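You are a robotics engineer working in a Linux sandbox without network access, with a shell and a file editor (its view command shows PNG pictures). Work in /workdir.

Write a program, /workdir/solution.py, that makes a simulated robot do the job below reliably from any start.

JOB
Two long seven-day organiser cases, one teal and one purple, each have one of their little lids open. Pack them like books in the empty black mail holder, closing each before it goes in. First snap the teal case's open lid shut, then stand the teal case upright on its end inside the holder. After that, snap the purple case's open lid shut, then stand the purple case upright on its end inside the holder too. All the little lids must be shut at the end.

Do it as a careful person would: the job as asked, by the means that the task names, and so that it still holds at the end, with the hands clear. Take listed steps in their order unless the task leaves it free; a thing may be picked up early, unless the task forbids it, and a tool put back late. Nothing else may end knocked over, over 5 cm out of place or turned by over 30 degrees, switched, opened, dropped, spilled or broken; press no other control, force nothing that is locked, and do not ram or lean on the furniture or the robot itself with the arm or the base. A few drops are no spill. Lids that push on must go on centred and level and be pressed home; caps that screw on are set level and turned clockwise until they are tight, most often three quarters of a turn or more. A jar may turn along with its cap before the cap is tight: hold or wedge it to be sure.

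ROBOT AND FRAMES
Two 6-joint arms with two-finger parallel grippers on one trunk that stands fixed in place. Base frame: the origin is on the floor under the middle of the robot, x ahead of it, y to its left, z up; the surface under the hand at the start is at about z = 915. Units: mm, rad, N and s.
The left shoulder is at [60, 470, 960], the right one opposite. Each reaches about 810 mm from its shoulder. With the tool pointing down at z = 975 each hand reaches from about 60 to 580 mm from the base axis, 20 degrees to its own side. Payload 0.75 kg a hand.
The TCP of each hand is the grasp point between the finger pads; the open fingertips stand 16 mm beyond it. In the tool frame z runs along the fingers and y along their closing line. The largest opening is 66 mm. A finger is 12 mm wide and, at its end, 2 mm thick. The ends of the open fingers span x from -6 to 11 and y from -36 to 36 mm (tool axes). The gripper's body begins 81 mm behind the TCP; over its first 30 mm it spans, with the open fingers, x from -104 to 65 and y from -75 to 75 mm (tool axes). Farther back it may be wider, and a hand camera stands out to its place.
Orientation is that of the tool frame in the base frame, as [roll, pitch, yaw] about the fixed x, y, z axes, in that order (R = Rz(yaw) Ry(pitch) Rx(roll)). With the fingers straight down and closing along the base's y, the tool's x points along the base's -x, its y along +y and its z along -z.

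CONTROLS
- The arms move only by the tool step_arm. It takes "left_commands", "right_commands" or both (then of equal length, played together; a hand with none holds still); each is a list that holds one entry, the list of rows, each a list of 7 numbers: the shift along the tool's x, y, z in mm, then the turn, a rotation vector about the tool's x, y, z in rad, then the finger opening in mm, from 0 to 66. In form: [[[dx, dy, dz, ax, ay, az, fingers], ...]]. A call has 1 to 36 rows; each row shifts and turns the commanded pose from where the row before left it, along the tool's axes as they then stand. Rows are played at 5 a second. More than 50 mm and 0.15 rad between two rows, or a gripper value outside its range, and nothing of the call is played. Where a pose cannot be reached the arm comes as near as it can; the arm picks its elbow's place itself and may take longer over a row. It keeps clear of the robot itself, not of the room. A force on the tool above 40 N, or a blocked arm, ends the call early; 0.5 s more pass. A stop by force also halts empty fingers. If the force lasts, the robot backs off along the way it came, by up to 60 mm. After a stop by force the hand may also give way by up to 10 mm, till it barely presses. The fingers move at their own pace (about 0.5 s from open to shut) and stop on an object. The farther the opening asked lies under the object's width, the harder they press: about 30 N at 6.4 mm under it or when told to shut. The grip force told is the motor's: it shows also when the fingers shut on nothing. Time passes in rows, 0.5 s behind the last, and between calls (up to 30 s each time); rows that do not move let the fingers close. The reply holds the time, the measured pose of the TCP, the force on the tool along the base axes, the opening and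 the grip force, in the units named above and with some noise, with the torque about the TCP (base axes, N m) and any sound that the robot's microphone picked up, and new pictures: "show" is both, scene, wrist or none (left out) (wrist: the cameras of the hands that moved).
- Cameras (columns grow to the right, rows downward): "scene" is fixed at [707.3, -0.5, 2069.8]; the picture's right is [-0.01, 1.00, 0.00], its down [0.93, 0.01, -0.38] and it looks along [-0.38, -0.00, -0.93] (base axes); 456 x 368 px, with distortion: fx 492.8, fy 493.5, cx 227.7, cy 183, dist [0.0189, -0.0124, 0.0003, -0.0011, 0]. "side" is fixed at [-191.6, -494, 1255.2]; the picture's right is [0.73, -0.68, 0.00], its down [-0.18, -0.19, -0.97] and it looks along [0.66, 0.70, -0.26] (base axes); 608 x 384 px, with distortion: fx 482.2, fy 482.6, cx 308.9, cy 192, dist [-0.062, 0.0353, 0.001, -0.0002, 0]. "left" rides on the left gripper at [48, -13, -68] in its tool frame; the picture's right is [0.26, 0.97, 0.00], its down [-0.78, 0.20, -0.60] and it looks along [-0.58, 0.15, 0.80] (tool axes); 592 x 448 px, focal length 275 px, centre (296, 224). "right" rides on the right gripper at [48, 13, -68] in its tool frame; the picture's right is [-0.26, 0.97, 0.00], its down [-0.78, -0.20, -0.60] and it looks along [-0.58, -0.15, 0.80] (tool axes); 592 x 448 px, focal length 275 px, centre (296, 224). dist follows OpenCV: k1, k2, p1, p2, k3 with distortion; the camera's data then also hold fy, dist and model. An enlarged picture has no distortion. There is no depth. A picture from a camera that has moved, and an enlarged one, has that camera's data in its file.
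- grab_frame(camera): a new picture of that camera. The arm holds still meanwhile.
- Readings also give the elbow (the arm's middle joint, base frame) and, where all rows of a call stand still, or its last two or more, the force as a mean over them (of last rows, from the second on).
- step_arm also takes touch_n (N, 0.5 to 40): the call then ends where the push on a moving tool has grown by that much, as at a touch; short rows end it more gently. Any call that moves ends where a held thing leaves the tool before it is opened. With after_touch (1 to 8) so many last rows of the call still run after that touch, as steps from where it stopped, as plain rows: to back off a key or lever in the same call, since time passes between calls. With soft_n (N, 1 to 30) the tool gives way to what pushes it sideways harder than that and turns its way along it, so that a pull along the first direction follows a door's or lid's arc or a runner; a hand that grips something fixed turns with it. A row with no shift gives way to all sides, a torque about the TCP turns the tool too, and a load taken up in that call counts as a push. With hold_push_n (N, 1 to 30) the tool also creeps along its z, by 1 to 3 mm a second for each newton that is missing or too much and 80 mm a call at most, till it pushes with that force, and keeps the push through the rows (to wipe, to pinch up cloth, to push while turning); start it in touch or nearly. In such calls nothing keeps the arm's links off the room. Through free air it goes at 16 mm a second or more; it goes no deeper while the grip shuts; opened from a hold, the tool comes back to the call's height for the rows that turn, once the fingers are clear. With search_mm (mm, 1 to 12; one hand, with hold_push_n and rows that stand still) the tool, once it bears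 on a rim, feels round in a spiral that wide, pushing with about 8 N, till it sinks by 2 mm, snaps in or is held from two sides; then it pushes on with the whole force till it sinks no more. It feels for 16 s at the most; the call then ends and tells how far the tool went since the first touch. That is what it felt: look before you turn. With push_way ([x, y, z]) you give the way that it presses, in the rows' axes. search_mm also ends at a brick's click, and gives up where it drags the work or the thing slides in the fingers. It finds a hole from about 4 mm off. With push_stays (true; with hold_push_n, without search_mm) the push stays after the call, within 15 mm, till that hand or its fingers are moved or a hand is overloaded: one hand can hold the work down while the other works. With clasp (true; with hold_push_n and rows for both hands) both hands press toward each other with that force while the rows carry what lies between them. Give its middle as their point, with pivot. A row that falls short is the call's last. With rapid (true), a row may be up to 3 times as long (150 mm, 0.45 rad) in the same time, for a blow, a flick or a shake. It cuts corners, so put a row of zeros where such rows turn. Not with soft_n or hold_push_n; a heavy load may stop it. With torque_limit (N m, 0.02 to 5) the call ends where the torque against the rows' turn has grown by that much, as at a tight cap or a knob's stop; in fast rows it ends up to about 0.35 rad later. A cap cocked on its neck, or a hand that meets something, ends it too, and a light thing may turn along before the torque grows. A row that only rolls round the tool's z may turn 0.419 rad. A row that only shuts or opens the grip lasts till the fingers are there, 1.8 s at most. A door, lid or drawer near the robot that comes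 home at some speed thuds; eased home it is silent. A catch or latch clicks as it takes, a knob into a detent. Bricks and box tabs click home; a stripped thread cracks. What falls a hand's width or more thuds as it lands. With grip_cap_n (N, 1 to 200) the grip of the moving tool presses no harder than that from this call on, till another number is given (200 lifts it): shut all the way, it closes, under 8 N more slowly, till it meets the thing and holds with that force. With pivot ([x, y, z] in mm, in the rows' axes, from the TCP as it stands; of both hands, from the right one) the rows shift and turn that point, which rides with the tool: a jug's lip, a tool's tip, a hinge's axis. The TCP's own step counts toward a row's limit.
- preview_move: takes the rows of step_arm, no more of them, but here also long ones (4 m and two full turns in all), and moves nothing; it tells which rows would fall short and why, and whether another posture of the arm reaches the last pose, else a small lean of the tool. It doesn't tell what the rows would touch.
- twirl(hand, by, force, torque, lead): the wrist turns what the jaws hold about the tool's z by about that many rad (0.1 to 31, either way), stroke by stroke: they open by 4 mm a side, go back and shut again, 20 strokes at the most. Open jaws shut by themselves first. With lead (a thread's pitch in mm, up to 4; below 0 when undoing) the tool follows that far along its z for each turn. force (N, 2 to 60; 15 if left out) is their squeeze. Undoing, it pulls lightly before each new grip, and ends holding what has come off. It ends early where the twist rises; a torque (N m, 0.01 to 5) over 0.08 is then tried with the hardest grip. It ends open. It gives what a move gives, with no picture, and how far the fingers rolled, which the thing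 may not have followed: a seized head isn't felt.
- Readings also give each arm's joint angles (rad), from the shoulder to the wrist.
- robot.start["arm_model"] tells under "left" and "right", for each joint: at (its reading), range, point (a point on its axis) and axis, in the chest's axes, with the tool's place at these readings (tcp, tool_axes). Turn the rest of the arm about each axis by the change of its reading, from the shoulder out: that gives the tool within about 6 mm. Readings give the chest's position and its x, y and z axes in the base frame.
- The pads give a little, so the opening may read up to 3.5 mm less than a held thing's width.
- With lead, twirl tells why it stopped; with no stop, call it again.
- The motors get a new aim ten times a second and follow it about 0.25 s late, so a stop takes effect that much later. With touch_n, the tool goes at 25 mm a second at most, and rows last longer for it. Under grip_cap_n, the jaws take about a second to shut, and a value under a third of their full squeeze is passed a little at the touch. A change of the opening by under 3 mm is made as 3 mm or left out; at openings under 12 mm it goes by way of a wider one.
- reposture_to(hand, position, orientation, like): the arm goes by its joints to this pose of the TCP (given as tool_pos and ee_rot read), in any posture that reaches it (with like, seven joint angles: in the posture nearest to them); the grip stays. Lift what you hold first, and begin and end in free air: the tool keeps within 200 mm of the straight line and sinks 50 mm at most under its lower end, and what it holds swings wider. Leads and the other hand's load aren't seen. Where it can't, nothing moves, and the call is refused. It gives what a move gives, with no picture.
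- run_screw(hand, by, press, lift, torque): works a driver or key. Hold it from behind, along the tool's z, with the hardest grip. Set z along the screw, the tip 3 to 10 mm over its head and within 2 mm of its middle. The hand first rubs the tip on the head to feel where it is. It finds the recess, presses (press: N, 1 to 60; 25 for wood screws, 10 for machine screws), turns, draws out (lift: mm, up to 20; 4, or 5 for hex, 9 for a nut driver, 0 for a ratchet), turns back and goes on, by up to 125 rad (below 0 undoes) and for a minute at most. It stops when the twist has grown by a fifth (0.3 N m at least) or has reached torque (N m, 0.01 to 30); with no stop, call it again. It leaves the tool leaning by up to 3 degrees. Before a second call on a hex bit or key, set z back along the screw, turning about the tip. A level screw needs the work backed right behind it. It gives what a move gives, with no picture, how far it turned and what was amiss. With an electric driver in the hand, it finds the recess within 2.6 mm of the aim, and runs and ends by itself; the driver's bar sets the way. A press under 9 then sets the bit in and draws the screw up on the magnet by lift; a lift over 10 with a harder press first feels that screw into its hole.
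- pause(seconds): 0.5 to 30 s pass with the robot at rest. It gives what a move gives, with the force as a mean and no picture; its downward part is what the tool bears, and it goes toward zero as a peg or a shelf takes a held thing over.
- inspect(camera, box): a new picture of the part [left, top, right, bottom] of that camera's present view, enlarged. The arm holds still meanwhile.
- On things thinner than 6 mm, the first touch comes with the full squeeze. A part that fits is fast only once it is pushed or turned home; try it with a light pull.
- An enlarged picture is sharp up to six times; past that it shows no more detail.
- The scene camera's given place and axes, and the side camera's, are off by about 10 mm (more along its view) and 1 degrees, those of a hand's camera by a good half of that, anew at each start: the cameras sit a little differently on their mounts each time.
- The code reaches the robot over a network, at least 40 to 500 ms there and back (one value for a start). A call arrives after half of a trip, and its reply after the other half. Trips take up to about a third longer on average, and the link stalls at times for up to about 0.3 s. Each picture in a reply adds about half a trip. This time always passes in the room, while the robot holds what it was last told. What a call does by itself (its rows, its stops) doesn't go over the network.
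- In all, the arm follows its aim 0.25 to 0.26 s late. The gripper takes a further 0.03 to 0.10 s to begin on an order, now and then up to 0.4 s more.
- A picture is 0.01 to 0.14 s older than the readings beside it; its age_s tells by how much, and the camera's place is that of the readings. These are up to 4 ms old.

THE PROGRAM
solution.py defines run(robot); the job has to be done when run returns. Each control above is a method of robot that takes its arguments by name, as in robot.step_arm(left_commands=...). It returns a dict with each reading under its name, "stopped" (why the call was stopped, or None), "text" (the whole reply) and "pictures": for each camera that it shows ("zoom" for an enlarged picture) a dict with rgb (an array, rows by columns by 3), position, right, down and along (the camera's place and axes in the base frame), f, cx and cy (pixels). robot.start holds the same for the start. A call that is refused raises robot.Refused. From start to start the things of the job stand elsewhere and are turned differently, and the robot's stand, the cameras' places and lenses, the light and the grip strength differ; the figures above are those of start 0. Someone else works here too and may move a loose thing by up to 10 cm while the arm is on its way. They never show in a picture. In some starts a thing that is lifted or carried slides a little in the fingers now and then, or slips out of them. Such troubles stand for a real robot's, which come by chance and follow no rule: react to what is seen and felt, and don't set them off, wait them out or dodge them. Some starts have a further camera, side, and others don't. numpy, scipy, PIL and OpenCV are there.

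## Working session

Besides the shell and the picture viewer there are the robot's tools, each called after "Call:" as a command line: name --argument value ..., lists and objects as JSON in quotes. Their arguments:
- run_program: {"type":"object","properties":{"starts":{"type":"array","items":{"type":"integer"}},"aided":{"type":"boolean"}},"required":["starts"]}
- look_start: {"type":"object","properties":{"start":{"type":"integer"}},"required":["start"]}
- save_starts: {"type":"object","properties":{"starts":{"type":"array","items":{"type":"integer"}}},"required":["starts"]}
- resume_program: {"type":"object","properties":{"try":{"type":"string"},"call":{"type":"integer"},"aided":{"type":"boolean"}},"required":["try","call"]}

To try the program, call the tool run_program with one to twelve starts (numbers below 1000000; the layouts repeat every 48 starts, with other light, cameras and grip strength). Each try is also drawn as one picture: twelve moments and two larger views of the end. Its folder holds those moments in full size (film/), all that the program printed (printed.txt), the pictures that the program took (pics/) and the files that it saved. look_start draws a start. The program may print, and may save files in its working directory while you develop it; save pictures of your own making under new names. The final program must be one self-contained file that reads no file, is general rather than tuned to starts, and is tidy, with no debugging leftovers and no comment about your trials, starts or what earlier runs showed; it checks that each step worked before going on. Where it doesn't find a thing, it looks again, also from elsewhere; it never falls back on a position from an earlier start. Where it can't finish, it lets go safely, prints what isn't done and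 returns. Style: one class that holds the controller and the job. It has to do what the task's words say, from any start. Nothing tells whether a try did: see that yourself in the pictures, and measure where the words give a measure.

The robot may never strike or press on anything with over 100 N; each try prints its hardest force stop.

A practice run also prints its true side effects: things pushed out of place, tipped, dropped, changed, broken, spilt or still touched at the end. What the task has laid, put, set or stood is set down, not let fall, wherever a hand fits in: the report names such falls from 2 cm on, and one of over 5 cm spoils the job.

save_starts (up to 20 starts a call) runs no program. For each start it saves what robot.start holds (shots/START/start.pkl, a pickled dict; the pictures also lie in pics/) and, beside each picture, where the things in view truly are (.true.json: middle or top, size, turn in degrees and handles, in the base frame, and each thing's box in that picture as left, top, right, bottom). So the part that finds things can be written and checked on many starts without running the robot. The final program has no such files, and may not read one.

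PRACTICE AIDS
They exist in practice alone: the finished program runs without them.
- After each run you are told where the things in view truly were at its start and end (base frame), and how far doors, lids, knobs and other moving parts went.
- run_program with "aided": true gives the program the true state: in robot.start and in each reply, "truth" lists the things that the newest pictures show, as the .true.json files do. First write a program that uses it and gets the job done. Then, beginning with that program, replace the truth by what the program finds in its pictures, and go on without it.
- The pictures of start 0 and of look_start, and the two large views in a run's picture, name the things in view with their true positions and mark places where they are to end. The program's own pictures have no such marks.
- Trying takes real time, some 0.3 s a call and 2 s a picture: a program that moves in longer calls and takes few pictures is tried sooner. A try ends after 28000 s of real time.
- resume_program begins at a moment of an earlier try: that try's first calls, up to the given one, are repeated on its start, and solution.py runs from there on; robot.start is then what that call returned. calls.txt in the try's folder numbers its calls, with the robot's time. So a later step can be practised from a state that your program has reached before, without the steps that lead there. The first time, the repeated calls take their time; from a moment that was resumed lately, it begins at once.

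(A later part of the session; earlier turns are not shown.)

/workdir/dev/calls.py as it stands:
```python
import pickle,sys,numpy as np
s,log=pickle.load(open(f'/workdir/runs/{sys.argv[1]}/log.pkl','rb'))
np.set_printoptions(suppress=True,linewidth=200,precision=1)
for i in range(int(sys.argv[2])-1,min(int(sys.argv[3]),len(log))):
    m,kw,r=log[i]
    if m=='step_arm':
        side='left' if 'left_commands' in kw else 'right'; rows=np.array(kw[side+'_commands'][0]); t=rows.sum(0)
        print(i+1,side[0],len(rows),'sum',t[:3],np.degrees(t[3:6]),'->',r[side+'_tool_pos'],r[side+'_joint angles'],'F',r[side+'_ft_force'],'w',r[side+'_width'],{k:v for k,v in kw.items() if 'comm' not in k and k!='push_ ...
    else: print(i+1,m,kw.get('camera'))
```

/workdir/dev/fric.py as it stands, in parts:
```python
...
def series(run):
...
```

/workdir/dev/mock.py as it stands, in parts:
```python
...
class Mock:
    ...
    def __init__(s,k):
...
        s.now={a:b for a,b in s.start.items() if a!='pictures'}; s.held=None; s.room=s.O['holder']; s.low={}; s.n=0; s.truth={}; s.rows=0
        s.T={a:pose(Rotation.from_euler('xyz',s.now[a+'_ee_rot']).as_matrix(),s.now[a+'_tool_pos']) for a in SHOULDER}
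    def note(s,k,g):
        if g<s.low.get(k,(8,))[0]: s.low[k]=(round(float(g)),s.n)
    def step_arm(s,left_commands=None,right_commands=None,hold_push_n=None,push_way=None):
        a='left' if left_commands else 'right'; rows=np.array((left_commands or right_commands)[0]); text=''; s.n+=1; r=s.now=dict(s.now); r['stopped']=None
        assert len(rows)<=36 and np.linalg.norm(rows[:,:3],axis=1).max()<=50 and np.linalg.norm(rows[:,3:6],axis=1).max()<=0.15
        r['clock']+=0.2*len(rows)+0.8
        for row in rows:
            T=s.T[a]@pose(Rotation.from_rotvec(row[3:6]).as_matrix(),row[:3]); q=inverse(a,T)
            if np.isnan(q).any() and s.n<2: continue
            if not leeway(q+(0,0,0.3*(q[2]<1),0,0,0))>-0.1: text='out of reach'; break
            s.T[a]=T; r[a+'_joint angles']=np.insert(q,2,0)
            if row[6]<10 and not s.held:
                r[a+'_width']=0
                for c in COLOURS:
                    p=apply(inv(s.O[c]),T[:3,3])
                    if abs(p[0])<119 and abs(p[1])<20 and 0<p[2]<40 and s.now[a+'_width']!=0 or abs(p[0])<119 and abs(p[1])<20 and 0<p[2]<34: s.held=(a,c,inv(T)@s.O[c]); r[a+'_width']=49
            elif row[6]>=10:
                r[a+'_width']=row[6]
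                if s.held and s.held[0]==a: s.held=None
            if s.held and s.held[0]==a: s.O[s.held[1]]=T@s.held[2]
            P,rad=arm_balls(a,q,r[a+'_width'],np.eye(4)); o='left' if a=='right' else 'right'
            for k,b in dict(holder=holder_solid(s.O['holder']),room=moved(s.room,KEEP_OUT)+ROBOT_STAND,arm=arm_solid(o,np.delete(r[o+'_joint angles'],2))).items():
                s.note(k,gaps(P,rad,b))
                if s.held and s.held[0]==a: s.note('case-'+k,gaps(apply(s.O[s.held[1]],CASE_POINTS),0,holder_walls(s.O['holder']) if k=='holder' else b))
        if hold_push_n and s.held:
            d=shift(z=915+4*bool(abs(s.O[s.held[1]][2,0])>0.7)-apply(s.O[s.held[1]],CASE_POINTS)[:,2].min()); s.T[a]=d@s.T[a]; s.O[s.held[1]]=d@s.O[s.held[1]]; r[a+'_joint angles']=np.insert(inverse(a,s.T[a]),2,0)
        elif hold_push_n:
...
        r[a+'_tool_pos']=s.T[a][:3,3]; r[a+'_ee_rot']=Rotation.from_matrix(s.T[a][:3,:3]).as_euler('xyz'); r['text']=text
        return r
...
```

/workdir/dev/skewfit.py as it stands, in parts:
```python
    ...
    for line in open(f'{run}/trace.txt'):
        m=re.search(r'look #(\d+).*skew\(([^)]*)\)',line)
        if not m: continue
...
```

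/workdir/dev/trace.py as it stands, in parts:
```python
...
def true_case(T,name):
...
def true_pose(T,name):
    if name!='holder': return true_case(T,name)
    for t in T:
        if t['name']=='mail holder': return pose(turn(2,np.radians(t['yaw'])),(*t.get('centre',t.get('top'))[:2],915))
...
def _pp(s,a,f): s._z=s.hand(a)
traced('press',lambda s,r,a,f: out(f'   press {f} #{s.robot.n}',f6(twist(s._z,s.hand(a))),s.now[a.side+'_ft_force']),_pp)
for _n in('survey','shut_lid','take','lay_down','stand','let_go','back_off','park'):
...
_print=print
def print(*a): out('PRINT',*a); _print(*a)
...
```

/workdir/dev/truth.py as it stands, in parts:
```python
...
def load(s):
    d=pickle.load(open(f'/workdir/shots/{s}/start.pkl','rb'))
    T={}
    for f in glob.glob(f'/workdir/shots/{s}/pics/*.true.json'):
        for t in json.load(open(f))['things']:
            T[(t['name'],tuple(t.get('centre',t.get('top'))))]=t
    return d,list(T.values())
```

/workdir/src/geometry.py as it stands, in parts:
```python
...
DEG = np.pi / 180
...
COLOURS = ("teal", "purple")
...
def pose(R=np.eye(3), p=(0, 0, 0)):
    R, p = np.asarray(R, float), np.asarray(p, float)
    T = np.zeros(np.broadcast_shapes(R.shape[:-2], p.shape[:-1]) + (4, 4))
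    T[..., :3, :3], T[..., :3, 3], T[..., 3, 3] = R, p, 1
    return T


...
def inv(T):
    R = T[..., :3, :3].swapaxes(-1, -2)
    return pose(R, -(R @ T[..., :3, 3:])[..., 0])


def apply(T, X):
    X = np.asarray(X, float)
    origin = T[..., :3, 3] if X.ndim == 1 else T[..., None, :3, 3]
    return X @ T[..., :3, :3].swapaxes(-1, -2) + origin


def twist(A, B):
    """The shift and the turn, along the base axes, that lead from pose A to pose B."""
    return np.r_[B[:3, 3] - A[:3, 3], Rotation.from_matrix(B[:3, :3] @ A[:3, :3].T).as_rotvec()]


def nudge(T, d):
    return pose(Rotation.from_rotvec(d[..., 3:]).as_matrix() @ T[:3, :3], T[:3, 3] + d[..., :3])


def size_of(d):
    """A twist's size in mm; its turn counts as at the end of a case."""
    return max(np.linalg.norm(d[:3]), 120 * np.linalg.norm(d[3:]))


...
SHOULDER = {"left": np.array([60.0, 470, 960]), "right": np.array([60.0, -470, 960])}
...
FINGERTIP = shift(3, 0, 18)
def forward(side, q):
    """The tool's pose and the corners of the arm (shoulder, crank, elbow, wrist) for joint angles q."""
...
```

View /tmp/a.png

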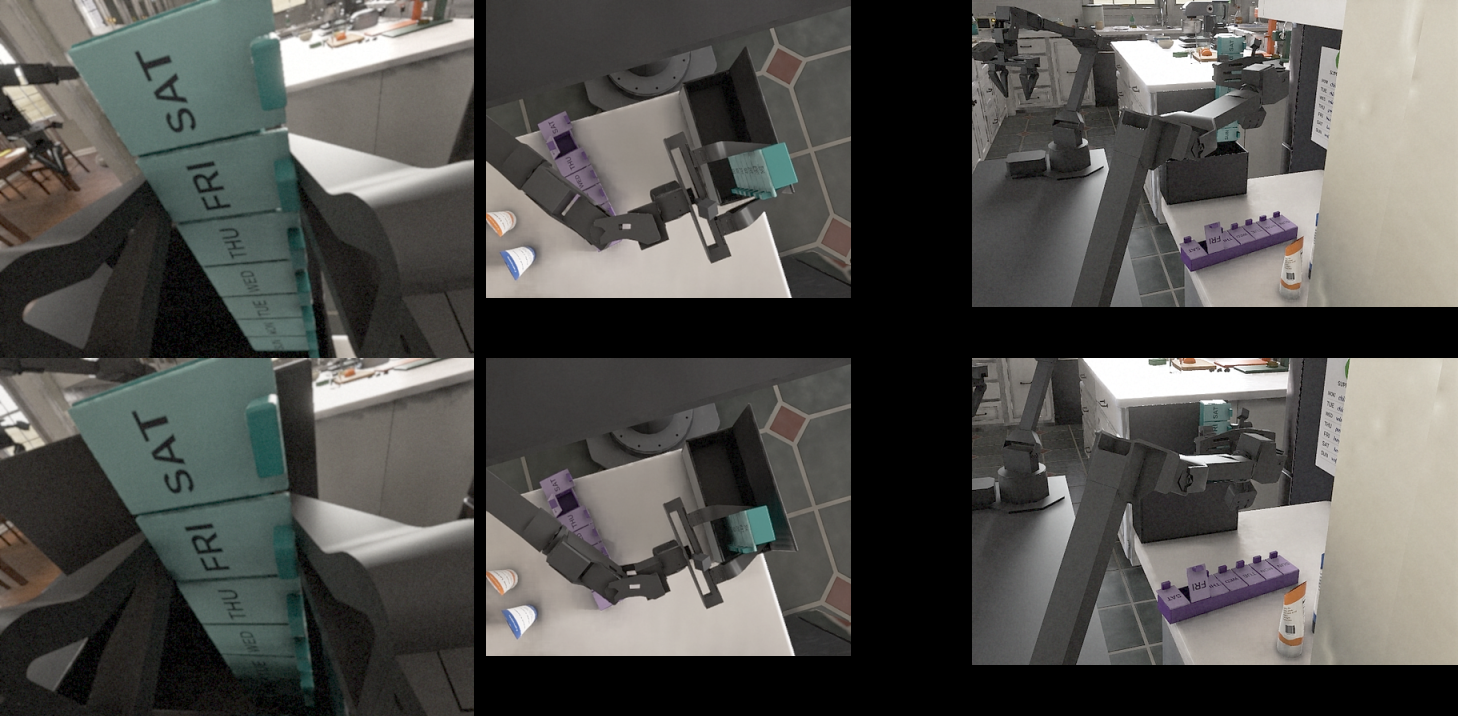

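```bash
cd /workdir; export OMP_NUM_THREADS=1 OPENBLAS_NUM_THREADS=1; cat > dev/hist.py <<'E'
# hist.py RUN...: true poses whenever they change (holder frame at start), lid angles
import sys,pickle
exec(''.join(open(f'/workdir/src/{f}.py').read() for f in('geometry','vision','planning','job'))+open('/workdir/dev/trace.py').read())
for run_ in sys.argv[1:]:
    s,log=pickle.load(open(f'/workdir/runs/{run_}/log.pkl','rb')); last={}; H0=true_pose(s['truth'],'holder'); txt=[]
    for i,(m,kw,r) in enumerate(log):
        for n in('holder',)+COLOURS:
            T=true_pose(r.get('truth') or [],n)
            if T is None: continue
            T=inv(H0)@T; w=[x[2][k] for x in log[:i+1] if x[0]=='step_arm' for k in('left_width','right_width')][-2:]
            if n!='holder' and w and 20<min(w)<60: continue
            if n not in last or size_of(twist(last[n],T))>2.5:
                last[n]=T; up=abs(T[2,0])>0.5; c=apply(T,(0,0,13))
                txt.append(f"#{i+1}{n[0]}({c[0]:.0f},{c[1]:.0f},"+(f"UP{np.degrees(np.arccos(abs(T[2,0]))):.0f})" if up else f"{np.degrees(np.arctan2(T[1,0],T[0,0])):.0f}"+(f",z{T[2,2]:.1f})" if T[2,2]<0.98 else ')')))
    _print(run_,' '.join(txt))
E
python dev/hist.py 012_start{100,101,103,108,112,113,115,136,75,99}; python dev/calls.py 012_start103 78 90 | cut -c1-170;  python dev/calls.py 012_start103 141 149 | cut -c1-170
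```

```text
012_start100 #1h(0,0,0) #1t(-23,-139,24) #1p(25,-250,180) #95t(31,2,UP1) #96t(31,3,UP0) #195p(-58,1,UP0)
012_start101 #1h(0,0,-0) #1t(41,-149,-164) #1p(69,-257,-171) #38t(41,-152,-164) #84t(287,-48,-90) #139t(61,-4,UP0) #178p(71,-255,-172) #180p(75,-253,-172) #181p(77,-252,-172) #182p(67,-274,-170) #183p(51,-276,-170) #225p(80,-140,-165) #272p(219,-50,-105) #334p(-34,-4,UP0)
012_start103 #1h(0,0,0) #1t(39,-154,8) #1p(26,-238,-1) #128t(30,3,UP0) #178p(26,-241,-2) #181p(29,-240,-2) #183p(38,-238,-3) #184p(29,-244,-4) #219p(32,-243,-4) #220p(34,-241,-4) #221p(31,-242,-4) #252p(35,-241,-4) #255p(28,-242,-4)
012_start108 #1h(0,0,-0) #1t(89,-114,-10) #1p(53,-228,7) #34t(86,-116,-10) #74t(98,-112,15) #128t(-41,-142,-1) #202t(-32,-10,UP0) #203t(-35,-17,UP4) #207t(-33,-9,UP0) #236p(53,-230,7) #237p(53,-231,6) #238p(53,-233,7) #239p(52,-252,12) #267p(52,-251,13) #268p(52,-252,13) #270p(54,-256,12) #271p(55,-260,13) #272p(55,-246,13) #301p(55,-248,13) #302p(56,-250,13) #303p(56,-252,13,z1.0) #306p(57,-247,13) #342p(58,-251,13) #343p(58,-253,13,z1.0) #344p(59,-254,13,z0.9) #346p(58,-247,13) #381p(59,-251,12) #382p(60,-251,12) #383p(61,-254,11) #384p(62,-257,11)
012_start112 #1h(0,0,-0) #1t(-2,-138,159) #1p(24,-250,-180) #77t(238,-49,-105) #133t(59,-2,UP1) #172p(27,-247,179) #174p(30,-247,179) #175p(26,-247,179) #215p(212,-45,79)
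012_start113 #1h(0,0,-0) #1t(-10,-131,-21) #1p(-3,-256,6) #35t(-10,-134,-22) #37t(-11,-135,-21) #39t(-12,-132,-21) #78t(258,-45,89) #146t(56,-6,UP2) #147t(54,-3,UP0) #168p(-2,-258,5) #170p(-3,-256,6) #221p(-37,-161,3) #222p(-48,-157,0) #267p(278,-47,-90)
012_start115 #1h(0,0,-0) #1t(52,-113,6) #1p(10,-236,-19) #76t(223,-47,75) #128t(58,1,UP0) #154p(10,-239,-19) #157p(14,-258,-20) #158p(16,-251,-17) #194p(20,-252,-17) #195p(22,-253,-17) #197p(34,-202,-11) #264p(-26,3,UP0)
012_start136 #1h(0,0,-0) #1t(36,-105,10) #1p(92,-229,171) #29t(36,-107,10) #36t(36,-111,10) #37t(36,-111,10) #38t(36,-108,11) #79t(277,-45,-92) #113t(236,-47,-104) #173t(-23,8,UP2) #174t(-22,11,UP0) #207p(94,-227,170) #208p(97,-225,170) #209p(79,-278,170) #210p(67,-279,173) #263p(41,-196,-150) #306p(221,-51,-106)
012_start75 #1h(0,0,0) #1t(136,-97,172) #1p(93,-232,-148) #37t(137,-94,172) #38t(137,-94,172) #39t(136,-96,172) #66t(138,-95,172,z0.7) #67t(140,-91,171,z0.3) #67p(93,-241,-151) #70t(138,-98,169,z0.3)
012_start99 #1h(0,0,0) #1t(148,-93,175) #1p(1,-244,-170) #40t(150,-91,175) #41t(149,-93,175) #71t(145,-96,175) #94t(146,-93,177) #98t(146,-91,178) #99t(142,-99,175) #148t(-18,-138,-164) #231t(-42,9,UP0) #250p(2,-240,-171)
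78 inspect side
79 r 5 sum [-24.6   0.6   5.9] [ 0.8 -0.9  1.9] -> [465.2, 114.4, 1185.3] [0.887, 0.616, 0.0, 0.81, 0.787, 0.4, 2.21] F [15.5, 16.3, 4.1] w 49.0   
80 r 3 sum [-12.8   1.7   3.6] [-0.2 -0.9  0.4] -> [467.9, 112.8, 1180.8] [0.883, 0.616, 0.0, 0.824, 0.803, 0.394, 2.189] F [10.4, 9.0, 1.8] w 49.0   
81 r 3 sum [-13.3  -1.    5.8] [ 0.  -1.1  0.6] -> [469.5, 112.3, 1176.8] [0.881, 0.616, 0.0, 0.833, 0.794, 0.387, 2.201] F [4.7, 2.6, 3.5] w 49.0   
82 r 3 sum [-9.1 -2.1  5.1] [ 0.4 -0.7  0.1] -> [470.4, 113.2, 1173.2] [0.881, 0.621, 0.0, 0.834, 0.798, 0.384, 2.203] F [-0.6, 0.2, 3.4] w 49.0   
83 r 6 sum [-30.7   3.9   9.8] [ 1.1 -1.6  3.1] -> [477.5, 116.6, 1142.8] [0.869, 0.658, 0.0, 0.853, 0.911, 0.387, 2.131] F [-0.1, 1.5, 3.8] w 49.0   
84 r 2 sum [-1.3  2.  -1.1] [-0.2 -0.2  0.1] -> [478.7, 115.3, 1135.3] [0.867, 0.66, 0.0, 0.869, 0.911, 0.387, 2.128] F [3.0, 3.4, 4.0] w 49.0   
85 r 2 sum [ 5.9  1.2 -1.8] [-0.2  0.5 -0.3] -> [479.5, 114.8, 1135.0] [0.867, 0.66, 0.0, 0.866, 0.887, 0.389, 2.154] F [-12.5, -11.2, -3.5] w 49.0   
86 r 3 sum [11.   0.4 -3.8] [-0.1  1.3 -0.3] -> [479.6, 114.5, 1142.0] [0.866, 0.658, 0.0, 0.852, 0.899, 0.393, 2.14] F [-10.9, -8.1, -2.8] w 49.0   
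87 grab_frame right
88 inspect scene
89 inspect side
90 r 23 sum [ 86.1  -4.7 -25. ] [-1.6  4.4 -6.2] -> [464.9, 114.3, 1206.2] [0.892, 0.634, 0.0, 0.712, 0.651, 0.447, 2.316] F [8.9, 9.5, -1.4] w 49.0   
141 r 2 sum [ 0.  0. -0.] [-0.  0.  0.] -> [565.2, -72.4, 1037.1] [0.826, 0.703, 0.0, 0.771, -0.593, 1.145, -0.061] F [-19.0, -20.4, -7.3] w 0.0   
142 r 2 sum [-0.4 -0.4 -0.8] [-0.1 -0.3  1.8] -> [565.4, -71.9, 1035.5] [0.826, 0.703, 0.0, 0.775, -0.593, 1.14, -0.035] F [-1.7, -0.7, 2.5] w 0.0   
143 r 5 sum [20.2 27.3 33.5] [-0.  -0.1  0.4] -> [565.2, -71.7, 981.4] [0.826, 0.707, 0.0, 0.946, -0.644, 1.002, 0.084] F [10.4, 12.2, 3.4] w 0.0   
144 r 2 sum [-1.8 -4.2 -4.7] [ 0.2 -0.4  0.1] -> [565.0, -71.8, 980.9] [0.826, 0.707, 0.0, 0.948, -0.644, 1.0, 0.082] F [14.2, 16.1, 2.1] w 0.0   
145 r 3 sum [-4.  -7.5 -8.6] [ 0.2 -0.8  0.3] -> [564.6, -72.9, 980.8] [0.826, 0.707, 0.0, 0.948, -0.642, 1.007, 0.073] F [2.8, 1.7, -6.7] w 0.0   
146 r 2 sum [-3.9 -6.3 -7.7] [ 0.2 -1.1  0.7] -> [564.8, -71.9, 994.6] [0.826, 0.684, 0.0, 0.951, -0.644, 0.997, 0.08] F [17.8, 21.7, 1.6] w 0.0   
147 r 2 sum [3.4 3.1 5. ] [-0.1  0.8 -0.2] -> [564.2, -73.5, 993.2] [0.824, 0.682, 0.0, 0.956, -0.644, 0.998, 0.082] F [-0.6, -1.6, -4.8] w 0.0   
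148 r 2 sum [1.4 3.4 4.2] [-0.   0.6 -0.4] -> [564.4, -73.5, 994.7] [0.824, 0.682, 0.0, 0.953, -0.642, 1.002, 0.077] F [-9.3, -9.6, -5.3] w 0.0   
149 r 3 sum [3.4 7.8 8.6] [-0.2  0.7 -0.4] -> [564.8, -73.5, 995.0] [0.824, 0.684, 0.0, 0.949, -0.646, 1.002, 0.086] F [-15.9, -18.6, -3.2] w 0.0   
```

```bash
cd /workdir; export OMP_NUM_THREADS=1 OPENBLAS_NUM_THREADS=1; cat > dev/pressinfo.py <<'E'
# pressinfo.py RUN...: per press call: read fingertip in the true case frame, lid angle
import sys,pickle,re
exec(''.join(open(f'/workdir/src/{f}.py').read() for f in('geometry','vision','planning','job'))+open('/workdir/dev/trace.py').read())
for run_ in sys.argv[1:]:
    s,log=pickle.load(open(f'/workdir/runs/{run_}/log.pkl','rb')); lines=open(f'/workdir/runs/{run_}/trace.txt').read().split('\n')
    looks=[(int(re.search(r'#(\d+)',l).group(1)),l) for l in lines if l.startswith('   look') and 'skew' in l]
    vec=lambda l,k: np.array([float(x) for x in re.search(k+r'\(([^)]*)\)',l).group(1).replace('|',' ').split()])*np.repeat([1,DEG],3)
    prev=False; n=0
    for i,(m,kw,r) in enumerate(log):
        nxt=log[i+1][1].get('hold_push_n',0)>5 if i+1<len(log) else False
        cur=kw.get('hold_push_n',0)>5
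        if m!='step_arm' or not(cur or nxt or prev): continue
        side='left' if 'left_commands' in kw else 'right'
        l=[l for k,l in looks if k<=i][-1]
        T=pose(Rotation.from_euler('xyz',r[side+'_ee_rot']).as_matrix(),r[side+'_tool_pos'])@nudge(np.eye(4),vec(l,'skew'))@FINGERTIP
        Ks={c:true_case(r['truth'],c) for c in COLOURS}; Ks={c:K for c,K in Ks.items() if K is not None}
        c=min(Ks,key=lambda c: np.linalg.norm(apply(inv(Ks[c]),T[:3,3])[1:]))
        K=Ks[c]; e=vec(l,' e'+c[0]) if ' e'+c[0] in l else np.zeros(6)
        G=inv(nudge(K,e))@T
        ang=[t['now'] for t in r['truth'] if t['name'] in('wednesday lid','spare friday lid') and t['name'].startswith('spare')==(c=='purple')]
        if not cur and nxt:
            n+=1; K0=K
            if n>3: break
            _print(run_,c,'z',G[:3,2],'x',G[:3,0])
        d=inv(K0)@K
        _print('   ',i+1,kw.get('hold_push_n','-'),'tip',G[:3,3]-(68*(c=='purple'),0,0),'lid',ang,'case',d[:3,3],'roll %.0f'%np.degrees(np.arctan2(d[2,1],d[2,2])),'F',np.array(r[side+'_ft_force'])@K[:3,:3],r.get('heard',''),'STOP' if r['stopped'] else '')
        prev=cur
E
python dev/pressinfo.py 012_start{108,103,115,101} | cut -c1-150
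```

```text
012_start108 teal z [-0.5  0.  -0.9] x [-0.4  0.9  0.3]
    34 - tip [ 1.4 -7.1 34.6] lid [4.0] case [0. 0. 0.] roll 0 F [-1.8  6.1  6. ]  
    35 9 tip [ 1.5 -7.5 31.7] lid [-0.0] case [-0.3 -1.6 -0.1] roll 0 F [ 2.8 -0.4 14.1] click 
    36 - tip [ 3.4 42.2 96.4] lid [-0.0] case [-0.3 -1.1 -0.1] roll 0 F [  7.  -14.9   0.6]  
012_start108 purple z [-0.5 -0.4 -0.7] x [-0.9  0.2  0.4]
    235 - tip [ 0.2 -9.4 40.6] lid [14.1] case [0. 0. 0.] roll 0 F [-1.7  8.9  3. ]  
    236 9 tip [  0.6 -12.   33.8] lid [3.9] case [-0.5 -1.1  1.1] roll 2 F [ 2.  -0.2 13.1]  
    237 13 tip [  0.7 -12.1  32.8] lid [3.4] case [-0.5 -1.3  2.3] roll 5 F [ 2.9 -1.9 18.1]  
    238 18 tip [  0.4 -11.4  32.6] lid [3.0] case [-0.5 -2.   3.7] roll 9 F [ 3.3 -1.2 22.9]  
    239 24 tip [ 2.7 -6.2 32.4] lid [-0.0] case [ -4.3 -23.   -0.3] roll 0 F [-1.9  5.3 -5.8] click STOP
    240 - tip [  6.9  53.6 113.9] lid [-0.0] case [ -4.1 -20.5  -0.3] roll 0 F [ 0.1  3.8 -5.8]  
012_start108 purple z [-0.5 -0.6 -0.6] x [-0.9  0.4  0.4]
    266 - tip [ -3.2 -16.2  32.9] lid [-0.0] case [0. 0. 0.] roll -0 F [-0.  -2.7  6.8]  
    267 9 tip [ -3.3 -15.6  31.8] lid [-0.0] case [-0.1 -0.6  2.3] roll 5 F [-2.3  4.8 12.8]  
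    268 13 tip [ -3.6 -15.5  32.3] lid [-0.0] case [-0.1 -1.   3.1] roll 8 F [ 0.5  1.7 17.3]  
    269 18 tip [ -3.6 -16.8  32.3] lid [-0.0] case [-0.1 -0.7  3.1] roll 8 F [-0.   7.3 22.5]  
    270 24 tip [ -4.1 -17.2  31.1] lid [-0.0] case [ 0.5 -6.4  1.6] roll 3 F [-0.5  9.2 29.9]  
    271 30 tip [ -4.9 -17.3  31.8] lid [-0.0] case [  1.2 -11.    0.4] roll 1 F [ 0.3 -3.  -0.2]  STOP
    272 - tip [ -5.6 -23.3 115.4] lid [-0.0] case [4.2 2.7 0. ] roll 0 F [ 2.3 -6.8 -2.5]  
012_start103 teal z [ 0.7  0.  -0.7] x [-0.6  0.5 -0.6]
    34 - tip [  2.3 -12.   38. ] lid [4.3] case [0. 0. 0.] roll -0 F [14.9 16.1  2. ]  
    35 9 tip [  5.9 -10.5  36.7] lid [3.6] case [ 0.  0. -0.] roll 0 F [ 7.8  8.9 11.3]  
    36 13 tip [ 7.6 -8.7 36.1] lid [3.3] case [ 0.  0. -0.] roll 0 F [ 7.9  8.6 17. ]  
    37 18 tip [ 8.9 -7.5 35.8] lid [3.0] case [-0. -0.  0.] roll 0 F [ 5.1  5.5 21.7]  
    38 24 tip [ 9.6 -5.  33.7] lid [-0.0] case [ 0.2  0.1 -0. ] roll 0 F [ 1.   3.1 26.9] click 
    39 - tip [-1.  38.2 55.7] lid [-0.0] case [ 0.1  0.7 -0. ] roll 0 F [-18.2 -21.3  -4.7]  
012_start103 purple z [ 0.7  0.  -0.7] x [ 0. -1. -0.]
    178 - tip [-0.9 -3.  32.7] lid [4.2] case [0. 0. 0.] roll 0 F [11.5 15.1  4.8]  
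    179 9 tip [ 2.2 -2.2 31.5] lid [3.6] case [-0.  0. -0.] roll 0 F [ 5.5 10.  12. ]  
    180 13 tip [ 2.5 -1.9 31.1] lid [3.6] case [ 1.   0.4 -0. ] roll 0 F [ 1.9  5.9 16.2]  
    181 18 tip [ 2.4 -1.9 30.1] lid [3.1] case [3.  1.1 0. ] roll 0 F [ 3.5  6.1 21.4]  
    182 24 tip [ 2.6 -1.6 29.7] lid [2.8] case [4.9 2.2 0. ] roll -0 F [-0.3  2.  26.7]  
    183 30 tip [-4.6  1.3 29.2] lid [0.0] case [12.2  3.2  0. ] roll 0 F [-3.6 -5.5  0.5] click STOP
    184 - tip [ -5.7  50.4 115.1] lid [-0.0] case [ 2.9 -3.2 -0.1] roll 0 F [-8.6 -9.5 -1.2]  
012_start103 purple z [ 0.7 -0.2 -0.7] x [-0.6 -0.6 -0.5]
    215 - tip [  1.2 -14.3  36.4] lid [-0.0] case [0. 0. 0.] roll -0 F [1.4 2.1 6.6]  
    216 9 tip [  4.2 -13.4  33.3] lid [-0.0] case [ 0. -0.  0.] roll -0 F [ 3.9  6.2 12.6]  
    217 13 tip [  5.4 -12.6  32.8] lid [-0.0] case [-0.  0.  0.] roll -0 F [ 1.3  3.9 17.1]  
    218 18 tip [  6.4 -12.   32.6] lid [-0.0] case [0.7 0.2 0. ] roll -0 F [ 5.9  8.7 22.9]  
    219 24 tip [  6.  -11.7  32.3] lid [-0.0] case [2.7 1.5 0. ] roll -0 F [ 3.6  7.9 27.3]  
    220 30 tip [  6.1 -12.1  31.8] lid [-0.0] case [4.9 3.2 0. ] roll -0 F [-0.9  2.5 34. ]  
    221 - tip [ -5.5 -18.7  64.6] lid [-0.0] case [1.9 1.9 0. ] roll -0 F [-16.8 -19.6  -4.6]  
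012_start115 teal z [ 0. -0. -1.] x [ 0.  1. -0.]
    36 - tip [ -0.3 -13.2  47.5] lid [13.9] case [0. 0. 0.] roll -0 F [-0.4 -0.4  5.9]  
    37 9 tip [  0.1 -13.   29.3] lid [-0.0] case [ 0.  -1.2 -0. ] roll 0 F [ 0.2 -6.4 19.5] click 
    38 - tip [ 0.3 28.5 97. ] lid [-0.0] case [ 0.1 -0.7 -0. ] roll 0 F [ -1.5 -14.2   2.5]  
012_start115 purple z [ 0.3 -0.2 -0.9] x [ 0.  -1.   0.3]
    153 - tip [  1.5 -10.   33.1] lid [4.6] case [0. 0. 0.] roll 0 F [-1.7  6.8  1.8]  
    154 9 tip [  1.6 -11.3  32.2] lid [3.6] case [ 1.6 -2.3  0. ] roll -0 F [ 2.7 -6.  13.7]  
    155 13 tip [  1.6 -11.3  32.2] lid [3.4] case [ 2.1 -2.7 -0. ] roll 0 F [ 0.7 -6.7 17.6]  
    156 18 tip [  1.8 -10.9  31.7] lid [3.1] case [ 3. -4. -0.] roll -0 F [ 2.  -6.  23.3]  
    157 24 tip [-6.  2. 32.] lid [-0.0] case [ 10.8 -18.3  -0.2] roll 0 F [-1.5  6.6 -3.4] click STOP
    158 - tip [-8.5 52.1 98.5] lid [-0.0] case [ 11.4 -11.4  -0.1] roll 0 F [ 1.5 -5.  -5.2]  
012_start115 purple z [ 0.7  0.2 -0.7] x [-0.   1.   0.3]
    191 - tip [  0.6 -18.4  45.1] lid [-0.0] case [0. 0. 0.] roll 0 F [21.4 12.4  2.9]  
    192 9 tip [  3.4 -16.6  42.3] lid [-0.0] case [ 0.1  0.1 -0. ] roll 0 F [17.4 11.2 10.9]  
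    193 13 tip [  2.6 -14.7  40.7] lid [-0.0] case [ 1.9 -0.6 -0. ] roll 0 F [15.  10.1 15.5]  
    194 18 tip [  2.3 -14.7  40.7] lid [-0.0] case [ 3.3 -0.1 -0. ] roll 0 F [11.4  8.8 20.8]  
    195 24 tip [  1.7 -13.8  41. ] lid [-0.0] case [6.1 0.3 0. ] roll -0 F [10.2  7.5 26.7]  
    196 30 tip [  1.5 -13.5  40.7] lid [-0.0] case [8.2 1.1 0. ] roll -0 F [16.2 11.7 33.6]  
    197 - tip [-11.2 -78.5  43.4] lid [-0.0] case [ 2.9 52.   0.6] roll -0 F [-31.8 -14.5  -6.5]  
012_start101 teal z [-0. -0. -1.] x [ 0.5  0.9 -0. ]
    35 - tip [ -3.1 -11.4  33.3] lid [4.6] case [0. 0. 0.] roll -0 F [ 2.8 21.3  3.3]  
    36 9 tip [ -3.3 -11.1  31.2] lid [3.5] case [0.2 1.9 0. ] roll 0 F [ 2.2 13.3 14.5]  
    37 13 tip [ -3.4 -11.   30.8] lid [3.1] case [0.2 1.8 0. ] roll -0 F [ 1.9  9.7 20.4]  
    38 18 tip [ -3.7 -11.3  28.8] lid [-0.0] case [0.6 2.9 0. ] roll 0 F [ 1.2  7.  24.4] click 
    39 - tip [ 0.6 27.9 92.9] lid [-0.0] case [0.2 0.9 0. ] roll 0 F [ -4.7 -24.4 -10.6]  
012_start101 purple z [-0.7 -0.  -0.7] x [-0.  1.  0.]
    176 - tip [-1.1 -7.4 46.7] lid [17.3] case [0. 0. 0.] roll -0 F [-19.1   0.5   4.2]  
    177 9 tip [-2.  -8.3 35. ] lid [6.4] case [ 0.  0. -0.] roll 0 F [-4.8  0.3  6.2]  
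    178 13 tip [-4.7 -8.1 32. ] lid [2.9] case [-2.  -0.1 -0. ] roll -0 F [-3.1  0.2 14.9]  
    179 18 tip [-5.4 -8.  32.7] lid [3.5] case [-3.9  0.  -0. ] roll 0 F [-4.6  0.3 22.9]  
    180 24 tip [-5.5 -8.1 32.5] lid [4.0] case [-6.2 -0.2  1.1] roll 3 F [-6.4  1.3 27.3]  
    181 30 tip [-6.2 -8.5 32. ] lid [4.1] case [-8.  -0.8  2.2] roll 5 F [-6.   1.9 36.8]  
    182 - tip [ 1.4 12.5 34.4] lid [-0.0] case [ 4.5 18.3  0.2] roll 0 F [27.3 -3.  -4.2] click 
```

```bash
cd /workdir; cat dev/fric.py; python - <<'E'
import pickle
s,log=pickle.load(open('runs/012_start115/log.pkl','rb'))
for i in (156,157,195): print(i,[l for l in log[i-1][2]['text'].split('\n') if not l.startswith(('left','right_','chest'))])
E
cat dev/mock.py; cat dev/mockall.sh; cat dev/sub.py
```

```text
import sys,pickle
exec(open('/workdir/src/geometry.py').read())
np.set_printoptions(suppress=True,linewidth=220,precision=0)
def series(run):
    s,log=pickle.load(open(f'/workdir/runs/{run}/log.pkl','rb')); cmd={}; out=[]
    rd=lambda r,side: pose(Rotation.from_euler('xyz',r[side+'_ee_rot']).as_matrix(),r[side+'_tool_pos'])
    for side in SHOULDER: cmd[side]=rd(s,side)
    for i,(m,kw,r) in enumerate(log):
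        if m!='step_arm': continue
        side='left' if 'left_commands' in kw else 'right'; rows=np.array(kw[side+'_commands'][0]); Q=[inverse(side,cmd[side])]
        for row in rows: cmd[side]=cmd[side]@pose(Rotation.from_rotvec(row[3:6]).as_matrix(),row[:3]); Q.append(inverse(side,cmd[side]))
        out.append(Record(n=i+1,side=side,Q=np.array(Q),q=np.delete(r[side+'_joint angles'],2),special='hold_push_n' in kw or r['stopped'],w=r[side+'_width'],clock=r['clock']))
    return out
if __name__=='__main__':
    for o in series(sys.argv[1]):
        if int(sys.argv[2])<=o.n<=int(sys.argv[3]): print(o.n,o.side[0],len(o.Q)-1,'P' if o.special else ' ',f'{o.clock:.1f}','dcmd',1000*(o.Q[-1]-o.Q[0]),'  meas-cmd',1000*(o.q-o.Q[-1]))
156 ['clock: 232.9']
157 ['clock: 234.5', 'heard: click', 'stops so far: 1, the hardest at 40 N', 'stopped in row 5 (left hand): the force on the tool passed its limit at 40 N (the readings are from after the stop); the commanded pose is now the measured one']
195 ['clock: 297.5', "right joints allow a turn about the tool's z of: [0.524, -5.411]", 'stops so far: 1, the hardest at 40 N']
# kinematic mock with oracle vision: mock.py [v] layouts...
import sys,os,pickle,time
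os.environ['REPLAY']='1'
exec(''.join(open(f'/workdir/src/{f}.py').read() for f in('geometry','vision','planning','job'))+open('/workdir/dev/trace.py').read())
Ls=pickle.load(open('/workdir/dev/layouts.pkl','rb'))
class Mock:
    class Refused(Exception): pass
    def __init__(s,k):
        s.start=pickle.load(open(next(p for p in (f'/workdir/shots/{k+48*j}/start.pkl' for j in range(99)) if os.path.exists(p)),'rb')); s.O=dict(Ls[k]['O']); s.lids={'teal':{3:70*DEG},'purple':{5:70*DEG},'holder':{}}
        s.now={a:b for a,b in s.start.items() if a!='pictures'}; s.held=None; s.room=s.O['holder']; s.low={}; s.n=0; s.truth={}; s.rows=0
        s.T={a:pose(Rotation.from_euler('xyz',s.now[a+'_ee_rot']).as_matrix(),s.now[a+'_tool_pos']) for a in SHOULDER}
    def note(s,k,g):
        if g<s.low.get(k,(8,))[0]: s.low[k]=(round(float(g)),s.n)
    def step_arm(s,left_commands=None,right_commands=None,hold_push_n=None,push_way=None):
        a='left' if left_commands else 'right'; rows=np.array((left_commands or right_commands)[0]); text=''; s.n+=1; r=s.now=dict(s.now); r['stopped']=None
        assert len(rows)<=36 and np.linalg.norm(rows[:,:3],axis=1).max()<=50 and np.linalg.norm(rows[:,3:6],axis=1).max()<=0.15
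        r['clock']+=0.2*len(rows)+0.8
        for row in rows:
            T=s.T[a]@pose(Rotation.from_rotvec(row[3:6]).as_matrix(),row[:3]); q=inverse(a,T)
            if np.isnan(q).any() and s.n<2: continue
            if not leeway(q+(0,0,0.3*(q[2]<1),0,0,0))>-0.1: text='out of reach'; break
            s.T[a]=T; r[a+'_joint angles']=np.insert(q,2,0)
            if row[6]<10 and not s.held:
                r[a+'_width']=0
                for c in COLOURS:
                    p=apply(inv(s.O[c]),T[:3,3])
                    if abs(p[0])<119 and abs(p[1])<20 and 0<p[2]<40 and s.now[a+'_width']!=0 or abs(p[0])<119 and abs(p[1])<20 and 0<p[2]<34: s.held=(a,c,inv(T)@s.O[c]); r[a+'_width']=49
            elif row[6]>=10:
                r[a+'_width']=row[6]
                if s.held and s.held[0]==a: s.held=None
            if s.held and s.held[0]==a: s.O[s.held[1]]=T@s.held[2]
            P,rad=arm_balls(a,q,r[a+'_width'],np.eye(4)); o='left' if a=='right' else 'right'
            for k,b in dict(holder=holder_solid(s.O['holder']),room=moved(s.room,KEEP_OUT)+ROBOT_STAND,arm=arm_solid(o,np.delete(r[o+'_joint angles'],2))).items():
                s.note(k,gaps(P,rad,b))
                if s.held and s.held[0]==a: s.note('case-'+k,gaps(apply(s.O[s.held[1]],CASE_POINTS),0,holder_walls(s.O['holder']) if k=='holder' else b))
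        if hold_push_n and s.held:
            d=shift(z=915+4*bool(abs(s.O[s.held[1]][2,0])>0.7)-apply(s.O[s.held[1]],CASE_POINTS)[:,2].min()); s.T[a]=d@s.T[a]; s.O[s.held[1]]=d@s.O[s.held[1]]; r[a+'_joint angles']=np.insert(inverse(a,s.T[a]),2,0)
        elif hold_push_n:
            text='click'; s.lids[min(COLOURS,key=lambda c: gaps(s.T[a][None,:3,3],0,case_solid(s.O[c])))]={}
        r[a+'_tool_pos']=s.T[a][:3,3]; r[a+'_ee_rot']=Rotation.from_matrix(s.T[a][:3,:3]).as_euler('xyz'); r['text']=text
        return r
class Oracle(Packer):
    def wide_shots(s,*a): return []
    whole_shots=wide_shots
    def find(s,name,shots): s.belief.pose[name]=inv(chained(s.belief,s.chain(name)[:-1]))@s.robot.O[name]; s.lids[name]=dict(s.robot.lids[name])
    def has_moved(s,*a): return False
    def confirm(s,*a): pass
    def look(s,arm=None,*a,**k):
        if not s.held:
            for n in s.lids: s.find(n,[])
        return {n:[Record(name=n)] for n in s.lids}
def read_lids(belief,sights,angles=0): return dict(CUR.lids[sights[0].name])
if __name__=='__main__':
    V='v' in sys.argv; _pt=plan_travel
    def plan_travel(*a):
        t=time.time(); w=_pt(*a); TT.append(time.time()-t)
        if w is None or TT[-1]>1.5: pickle.dump(a,open(f'/tmp/way_{k}_{CUR.n}.pkl','wb'))
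        return w
    _print0=_print; _print=lambda *a: None
    for k in [int(a) for a in sys.argv[1:] if a!='v'] or sorted(Ls):
        CUR=Mock(k); t=time.time(); LINES.clear(); TT=[]; p=Oracle(CUR)
        try: p.run()
        except Exception: out('PRINT '+traceback.format_exc()[-300:])
        if V: _print0('\n'.join(l for l in LINES if 'press' not in l))
        risks=[l.split('risk ')[1].split()[0]+l.split()[2][0]+'M'*('goal' in l) for l in LINES if 'risk' in l]
        _print0(k,len(p.packed),f"t={CUR.now['clock']:.0f} cpu {time.time()-t:.0f} travel {sum(TT):.0f}",' '.join(risks),CUR.low,sorted({l[6:].replace('setback: ','') for l in LINES if l.startswith('PRINT')}) or '',flush=True)
#!/bin/bash
export OMP_NUM_THREADS=1 OPENBLAS_NUM_THREADS=1; cd /workdir; rm -f /tmp/way_*.pkl
L=$(python -c "import pickle;print(*sorted(pickle.load(open('dev/layouts.pkl','rb'))))"); [ $# -gt 0 ] && L="$@"
echo $L | tr ' ' '\n' | xargs -P2 -n3 timeout 400 python -W ignore dev/mock.py > /tmp/mock.txt 2>&1; sort -n /tmp/mock.txt | cut -c1-250
def sub(path,pairs):
    path='/workdir/src/'+path+'.py' if '/' not in path else path
    s=open(path).read()
    for a,b in pairs:
        assert s.count(a)==1,(path,s.count(a),a)
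        s=s.replace(a,b)
    open(path,'w').write(s)
```

```bash
cd /workdir; python dev/fric.py 012_start103 11 34 | cut -c1-140; cat > dev/fric2.py <<'E'
import sys,pickle,glob,os
sys.path.insert(0,'/workdir/dev'); from fric import *
np.set_printoptions(precision=1)
rows=[]
for d in sorted(glob.glob('/workdir/runs/012*')):
    S=series(os.path.basename(d)); last={}; ok={'left':True,'right':True}
    for o in S:
        if o.special: ok[o.side]=False
        if o.side in last and ok[o.side] and np.isfinite(o.Q).all():
            p=last[o.side]; rows.append((o.Q[-1]-o.Q[0],o.q-p.q,o.q-o.Q[-1],p.q-o.Q[0],o.q,len(o.Q)))
        last[o.side]=o
dc,dq,e,e0,q,n=map(np.array,zip(*rows))
for j in range(6):
    up,dn=(dq[:,j]>0.01),(dq[:,j]<-0.01)
    print(j,len(dc),'moving + lag',1000*np.percentile(e[up,j],[10,50,90]),'moving - lag',1000*np.percentile(e[dn,j],[10,50,90]))
E
python dev/fric2.py
```

```text
11 r 9   27.4 dcmd [-346.  347. -311. -211. -214.  528.]   meas-cmd [  9. -12.  12.  -3.   5.  -8.]
12 r 8   29.6 dcmd [-309.  323. -289. -210. -184.  491.]   meas-cmd [  8. -17.  18.  -2.  -0.  -2.]
13 r 8   31.9 dcmd [-309.  312. -291. -193. -182.  458.]   meas-cmd [ 5. -6.  7.  7.  5. -4.]
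14 r 2   32.9 dcmd [ -1. -16.  26.  -9. -16.   4.]   meas-cmd [ 3. 12. -4. 11. -0.  2.]
15 r 2   33.9 dcmd [  3. -18.  11.  -5.   5.  -3.]   meas-cmd [-0. 30. -7. 14. -3.  1.]
16 r 3   35.2 dcmd [  5. -28.   5.  -3.   1.  -1.]   meas-cmd [-3. 41. -7. 12.  1. -5.]
17 r 2   36.4 dcmd [0. 0. 0. 0. 0. 0.]   meas-cmd [-2. 36. -5.  9.  1. -0.]
19 r 2   37.8 dcmd [0. 0. 0. 0. 0. 0.]   meas-cmd [-2. 36. -7.  9.  8. -0.]
24 r 2   44.8 dcmd [ 0. -0.  0.  0.  0. -0.]   meas-cmd [-0. 32. -8. 10.  8. -3.]
25 r 3   46.1 dcmd [  1.  40. -42.   5. -32.  52.]   meas-cmd [ -2.  -4.  -3.   9.  11. -10.]
26 r 3   47.3 dcmd [ 1. 36. -4.  2. -4.  6.]   meas-cmd [-1. -0. -5.  9.  4. -2.]
27 r 6   49.2 dcmd [  -1.  -10.  182.  -56. -134.  110.]   meas-cmd [ -2.  13. -10.  11.  -0.  -4.]
28 r 2   50.2 dcmd [  0. -16.   7.  -3.   4.   3.]   meas-cmd [ -0.  29. -13.  13.   1. -10.]
29 r 3   51.6 dcmd [  0. -24.   3.  -1.  -1.   4.]   meas-cmd [-0. 39. -6. 10. -1. -5.]
30 r 2   52.6 dcmd [-1. -2. -7.  4.  4. -5.]   meas-cmd [ 1. 39. -2.  8.  2. -7.]
32 r 2   54.2 dcmd [ -1.   3. -12.   6.   3.   2.]   meas-cmd [  2.  34. -11.  11.   7.  -8.]
33 r 2   55.3 dcmd [-3.  5. 10. -5. -8.  4.]   meas-cmd [ 3. 29. -4.  9. -4. -1.]
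34 r 17   59.3 dcmd [ -74. -139.  345.  -69. -196.   89.]   meas-cmd [  1.  27. -12.   5.  -3.  -3.]
0 374 moving + lag [-2.4  4.1 20.9] moving - lag [ 1.5  6.3 17. ]
1 374 moving + lag [-10.4  -2.6   6.1] moving - lag [12.2 21.8 46.3]
2 374 moving + lag [-15.1  -5.8   4.8] moving - lag [-6.6  8.1 20.7]
3 374 moving + lag [-21.2 -14.6  -2.6] moving - lag [-14.   -7.2   2.6]
4 374 moving + lag [-6.9 -0.3  5.9] moving - lag [-1.4  5.3 13.7]
5 374 moving + lag [-6.6  0.1  9.6] moving - lag [-0.8  7.4 19.4]
```

```bash
cd /workdir; cat > dev/fric3.py <<'E'
import sys,pickle,glob,os
sys.path.insert(0,'/workdir/dev'); from fric import *
np.set_printoptions(precision=0)
# reversal events: command consumed between the last move one way and the first move the other way
ev=[[] for _ in range(6)]
for d in sorted(glob.glob('/workdir/runs/01[02]*')):
  S=series(os.path.basename(d))
  for side in SHOULDER:
    L=[o for o in S if o.side==side]
    for j in range(6):
        st=None
        for p,o in zip(L,L[1:]):
            if o.special or not np.isfinite(o.Q).all() or len(o.Q)>8 or np.abs(o.Q[-1]-o.Q[0]).max()>0.25: st=None
            if o.special or not np.isfinite(o.Q).all(): continue
            dq=o.q[j]-p.q[j]; dc=o.Q[-1,j]-o.Q[0,j]
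            if st: st[1]+=dc-dq
            if abs(dq)>0.003 and dq*dc>0:
                if st and st[0]*dq<0:
                    T,c=forward(side,o.q); ev[j].append((abs(st[1])*1000,np.linalg.norm((c[3]-c[0])[:2]),np.linalg.norm((T[:3,3]-c[0])[:2]),int(d.split('start')[1])))
                st=[np.sign(dq),0] if (o.Q[-1,j]-o.Q[-3,j])*dq>0 else None
for j in range(6):
    e=np.array(ev[j]); print(j,len(e),np.percentile(e[:,0],[10,25,50,75,90]),[ (lo,int(np.median(e[(e[:,1]>lo)&(e[:,1]<lo+100),0]))) for lo in range(100,600,100) if ((e[:,1]>lo)&(e[:,1]<lo+100)).sum()>3])
e=np.array(ev[1])
for k in np.unique(e[:,3]): m=e[:,3]==k; print(int(k),np.sort(100*e[m,0]/e[m,1]))
E
python dev/fric3.py
```

```text
Traceback (most recent call last):
  File "/workdir/dev/fric3.py", line 20, in <module>
    st=[np.sign(dq),0] if (o.Q[-1,j]-o.Q[-3,j])*dq>0 else None
                                     ~~~^^^^^^
IndexError: index -3 is out of bounds for axis 0 with size 2
```

```bash
cd /workdir; sed -i 's/o.Q\[-3,j\]/o.Q[max(len(o.Q)-4,0),j]/' dev/fric3.py; python dev/fric3.py | cut -c1-200
```

```text
0 176 [ 1.  3.  4.  6. 10.] [(100, 3), (200, 2), (300, 4), (400, 4), (500, 4)]
1 134 [12. 22. 29. 38. 48.] [(100, 22), (200, 24), (300, 27), (400, 30), (500, 38)]
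2 192 [ 4. 10. 17. 33. 53.] [(200, 16), (300, 13), (400, 27), (500, 13)]
3 256 [ 1.  2.  4.  8. 14.] [(100, 3), (200, 7), (300, 3), (400, 4), (500, 3)]
4 247 [ 1.  3.  7. 11. 19.] [(200, 10), (300, 8), (400, 5), (500, 6)]
5 292 [ 1.  2.  5.  9. 19.] [(100, 11), (200, 6), (300, 4), (400, 5), (500, 4)]
7 [ 2.  5.  8.  9. 12.]
12 [ 5.  5.  6.  9.  9.  9. 10. 12.]
16 [ 6.  6.  8. 10. 11. 12. 12.]
75 [8. 8.]
99 [0. 0. 0. 2. 3. 5. 6. 7. 8. 8.]
100 [ 1.  2.  3.  5.  5.  6.  6.  7.  7.  8.  8.  9.  9. 10. 13. 15.]
101 [ 4.  5.  5.  6.  7.  8.  8.  8.  9.  9. 10. 10. 10. 12. 24.]
103 [2. 7. 7. 9.]
108 [ 2.  4.  7.  7.  8.  9.  9.  9. 10. 10.]
112 [ 3.  3.  6.  6.  7.  8.  8.  8.  9.  9.  9. 10. 10. 11. 26. 55.]
113 [ 0.  2.  4.  5.  6.  6.  7.  8.  8.  9. 11. 11. 11.]
115 [4. 6. 7. 7. 8. 9. 9.]
136 [ 2.  3.  4.  4.  5.  5.  6.  6.  7.  7.  7.  8.  8.  8.  8.  9. 10. 11. 13. 22. 26.]
```

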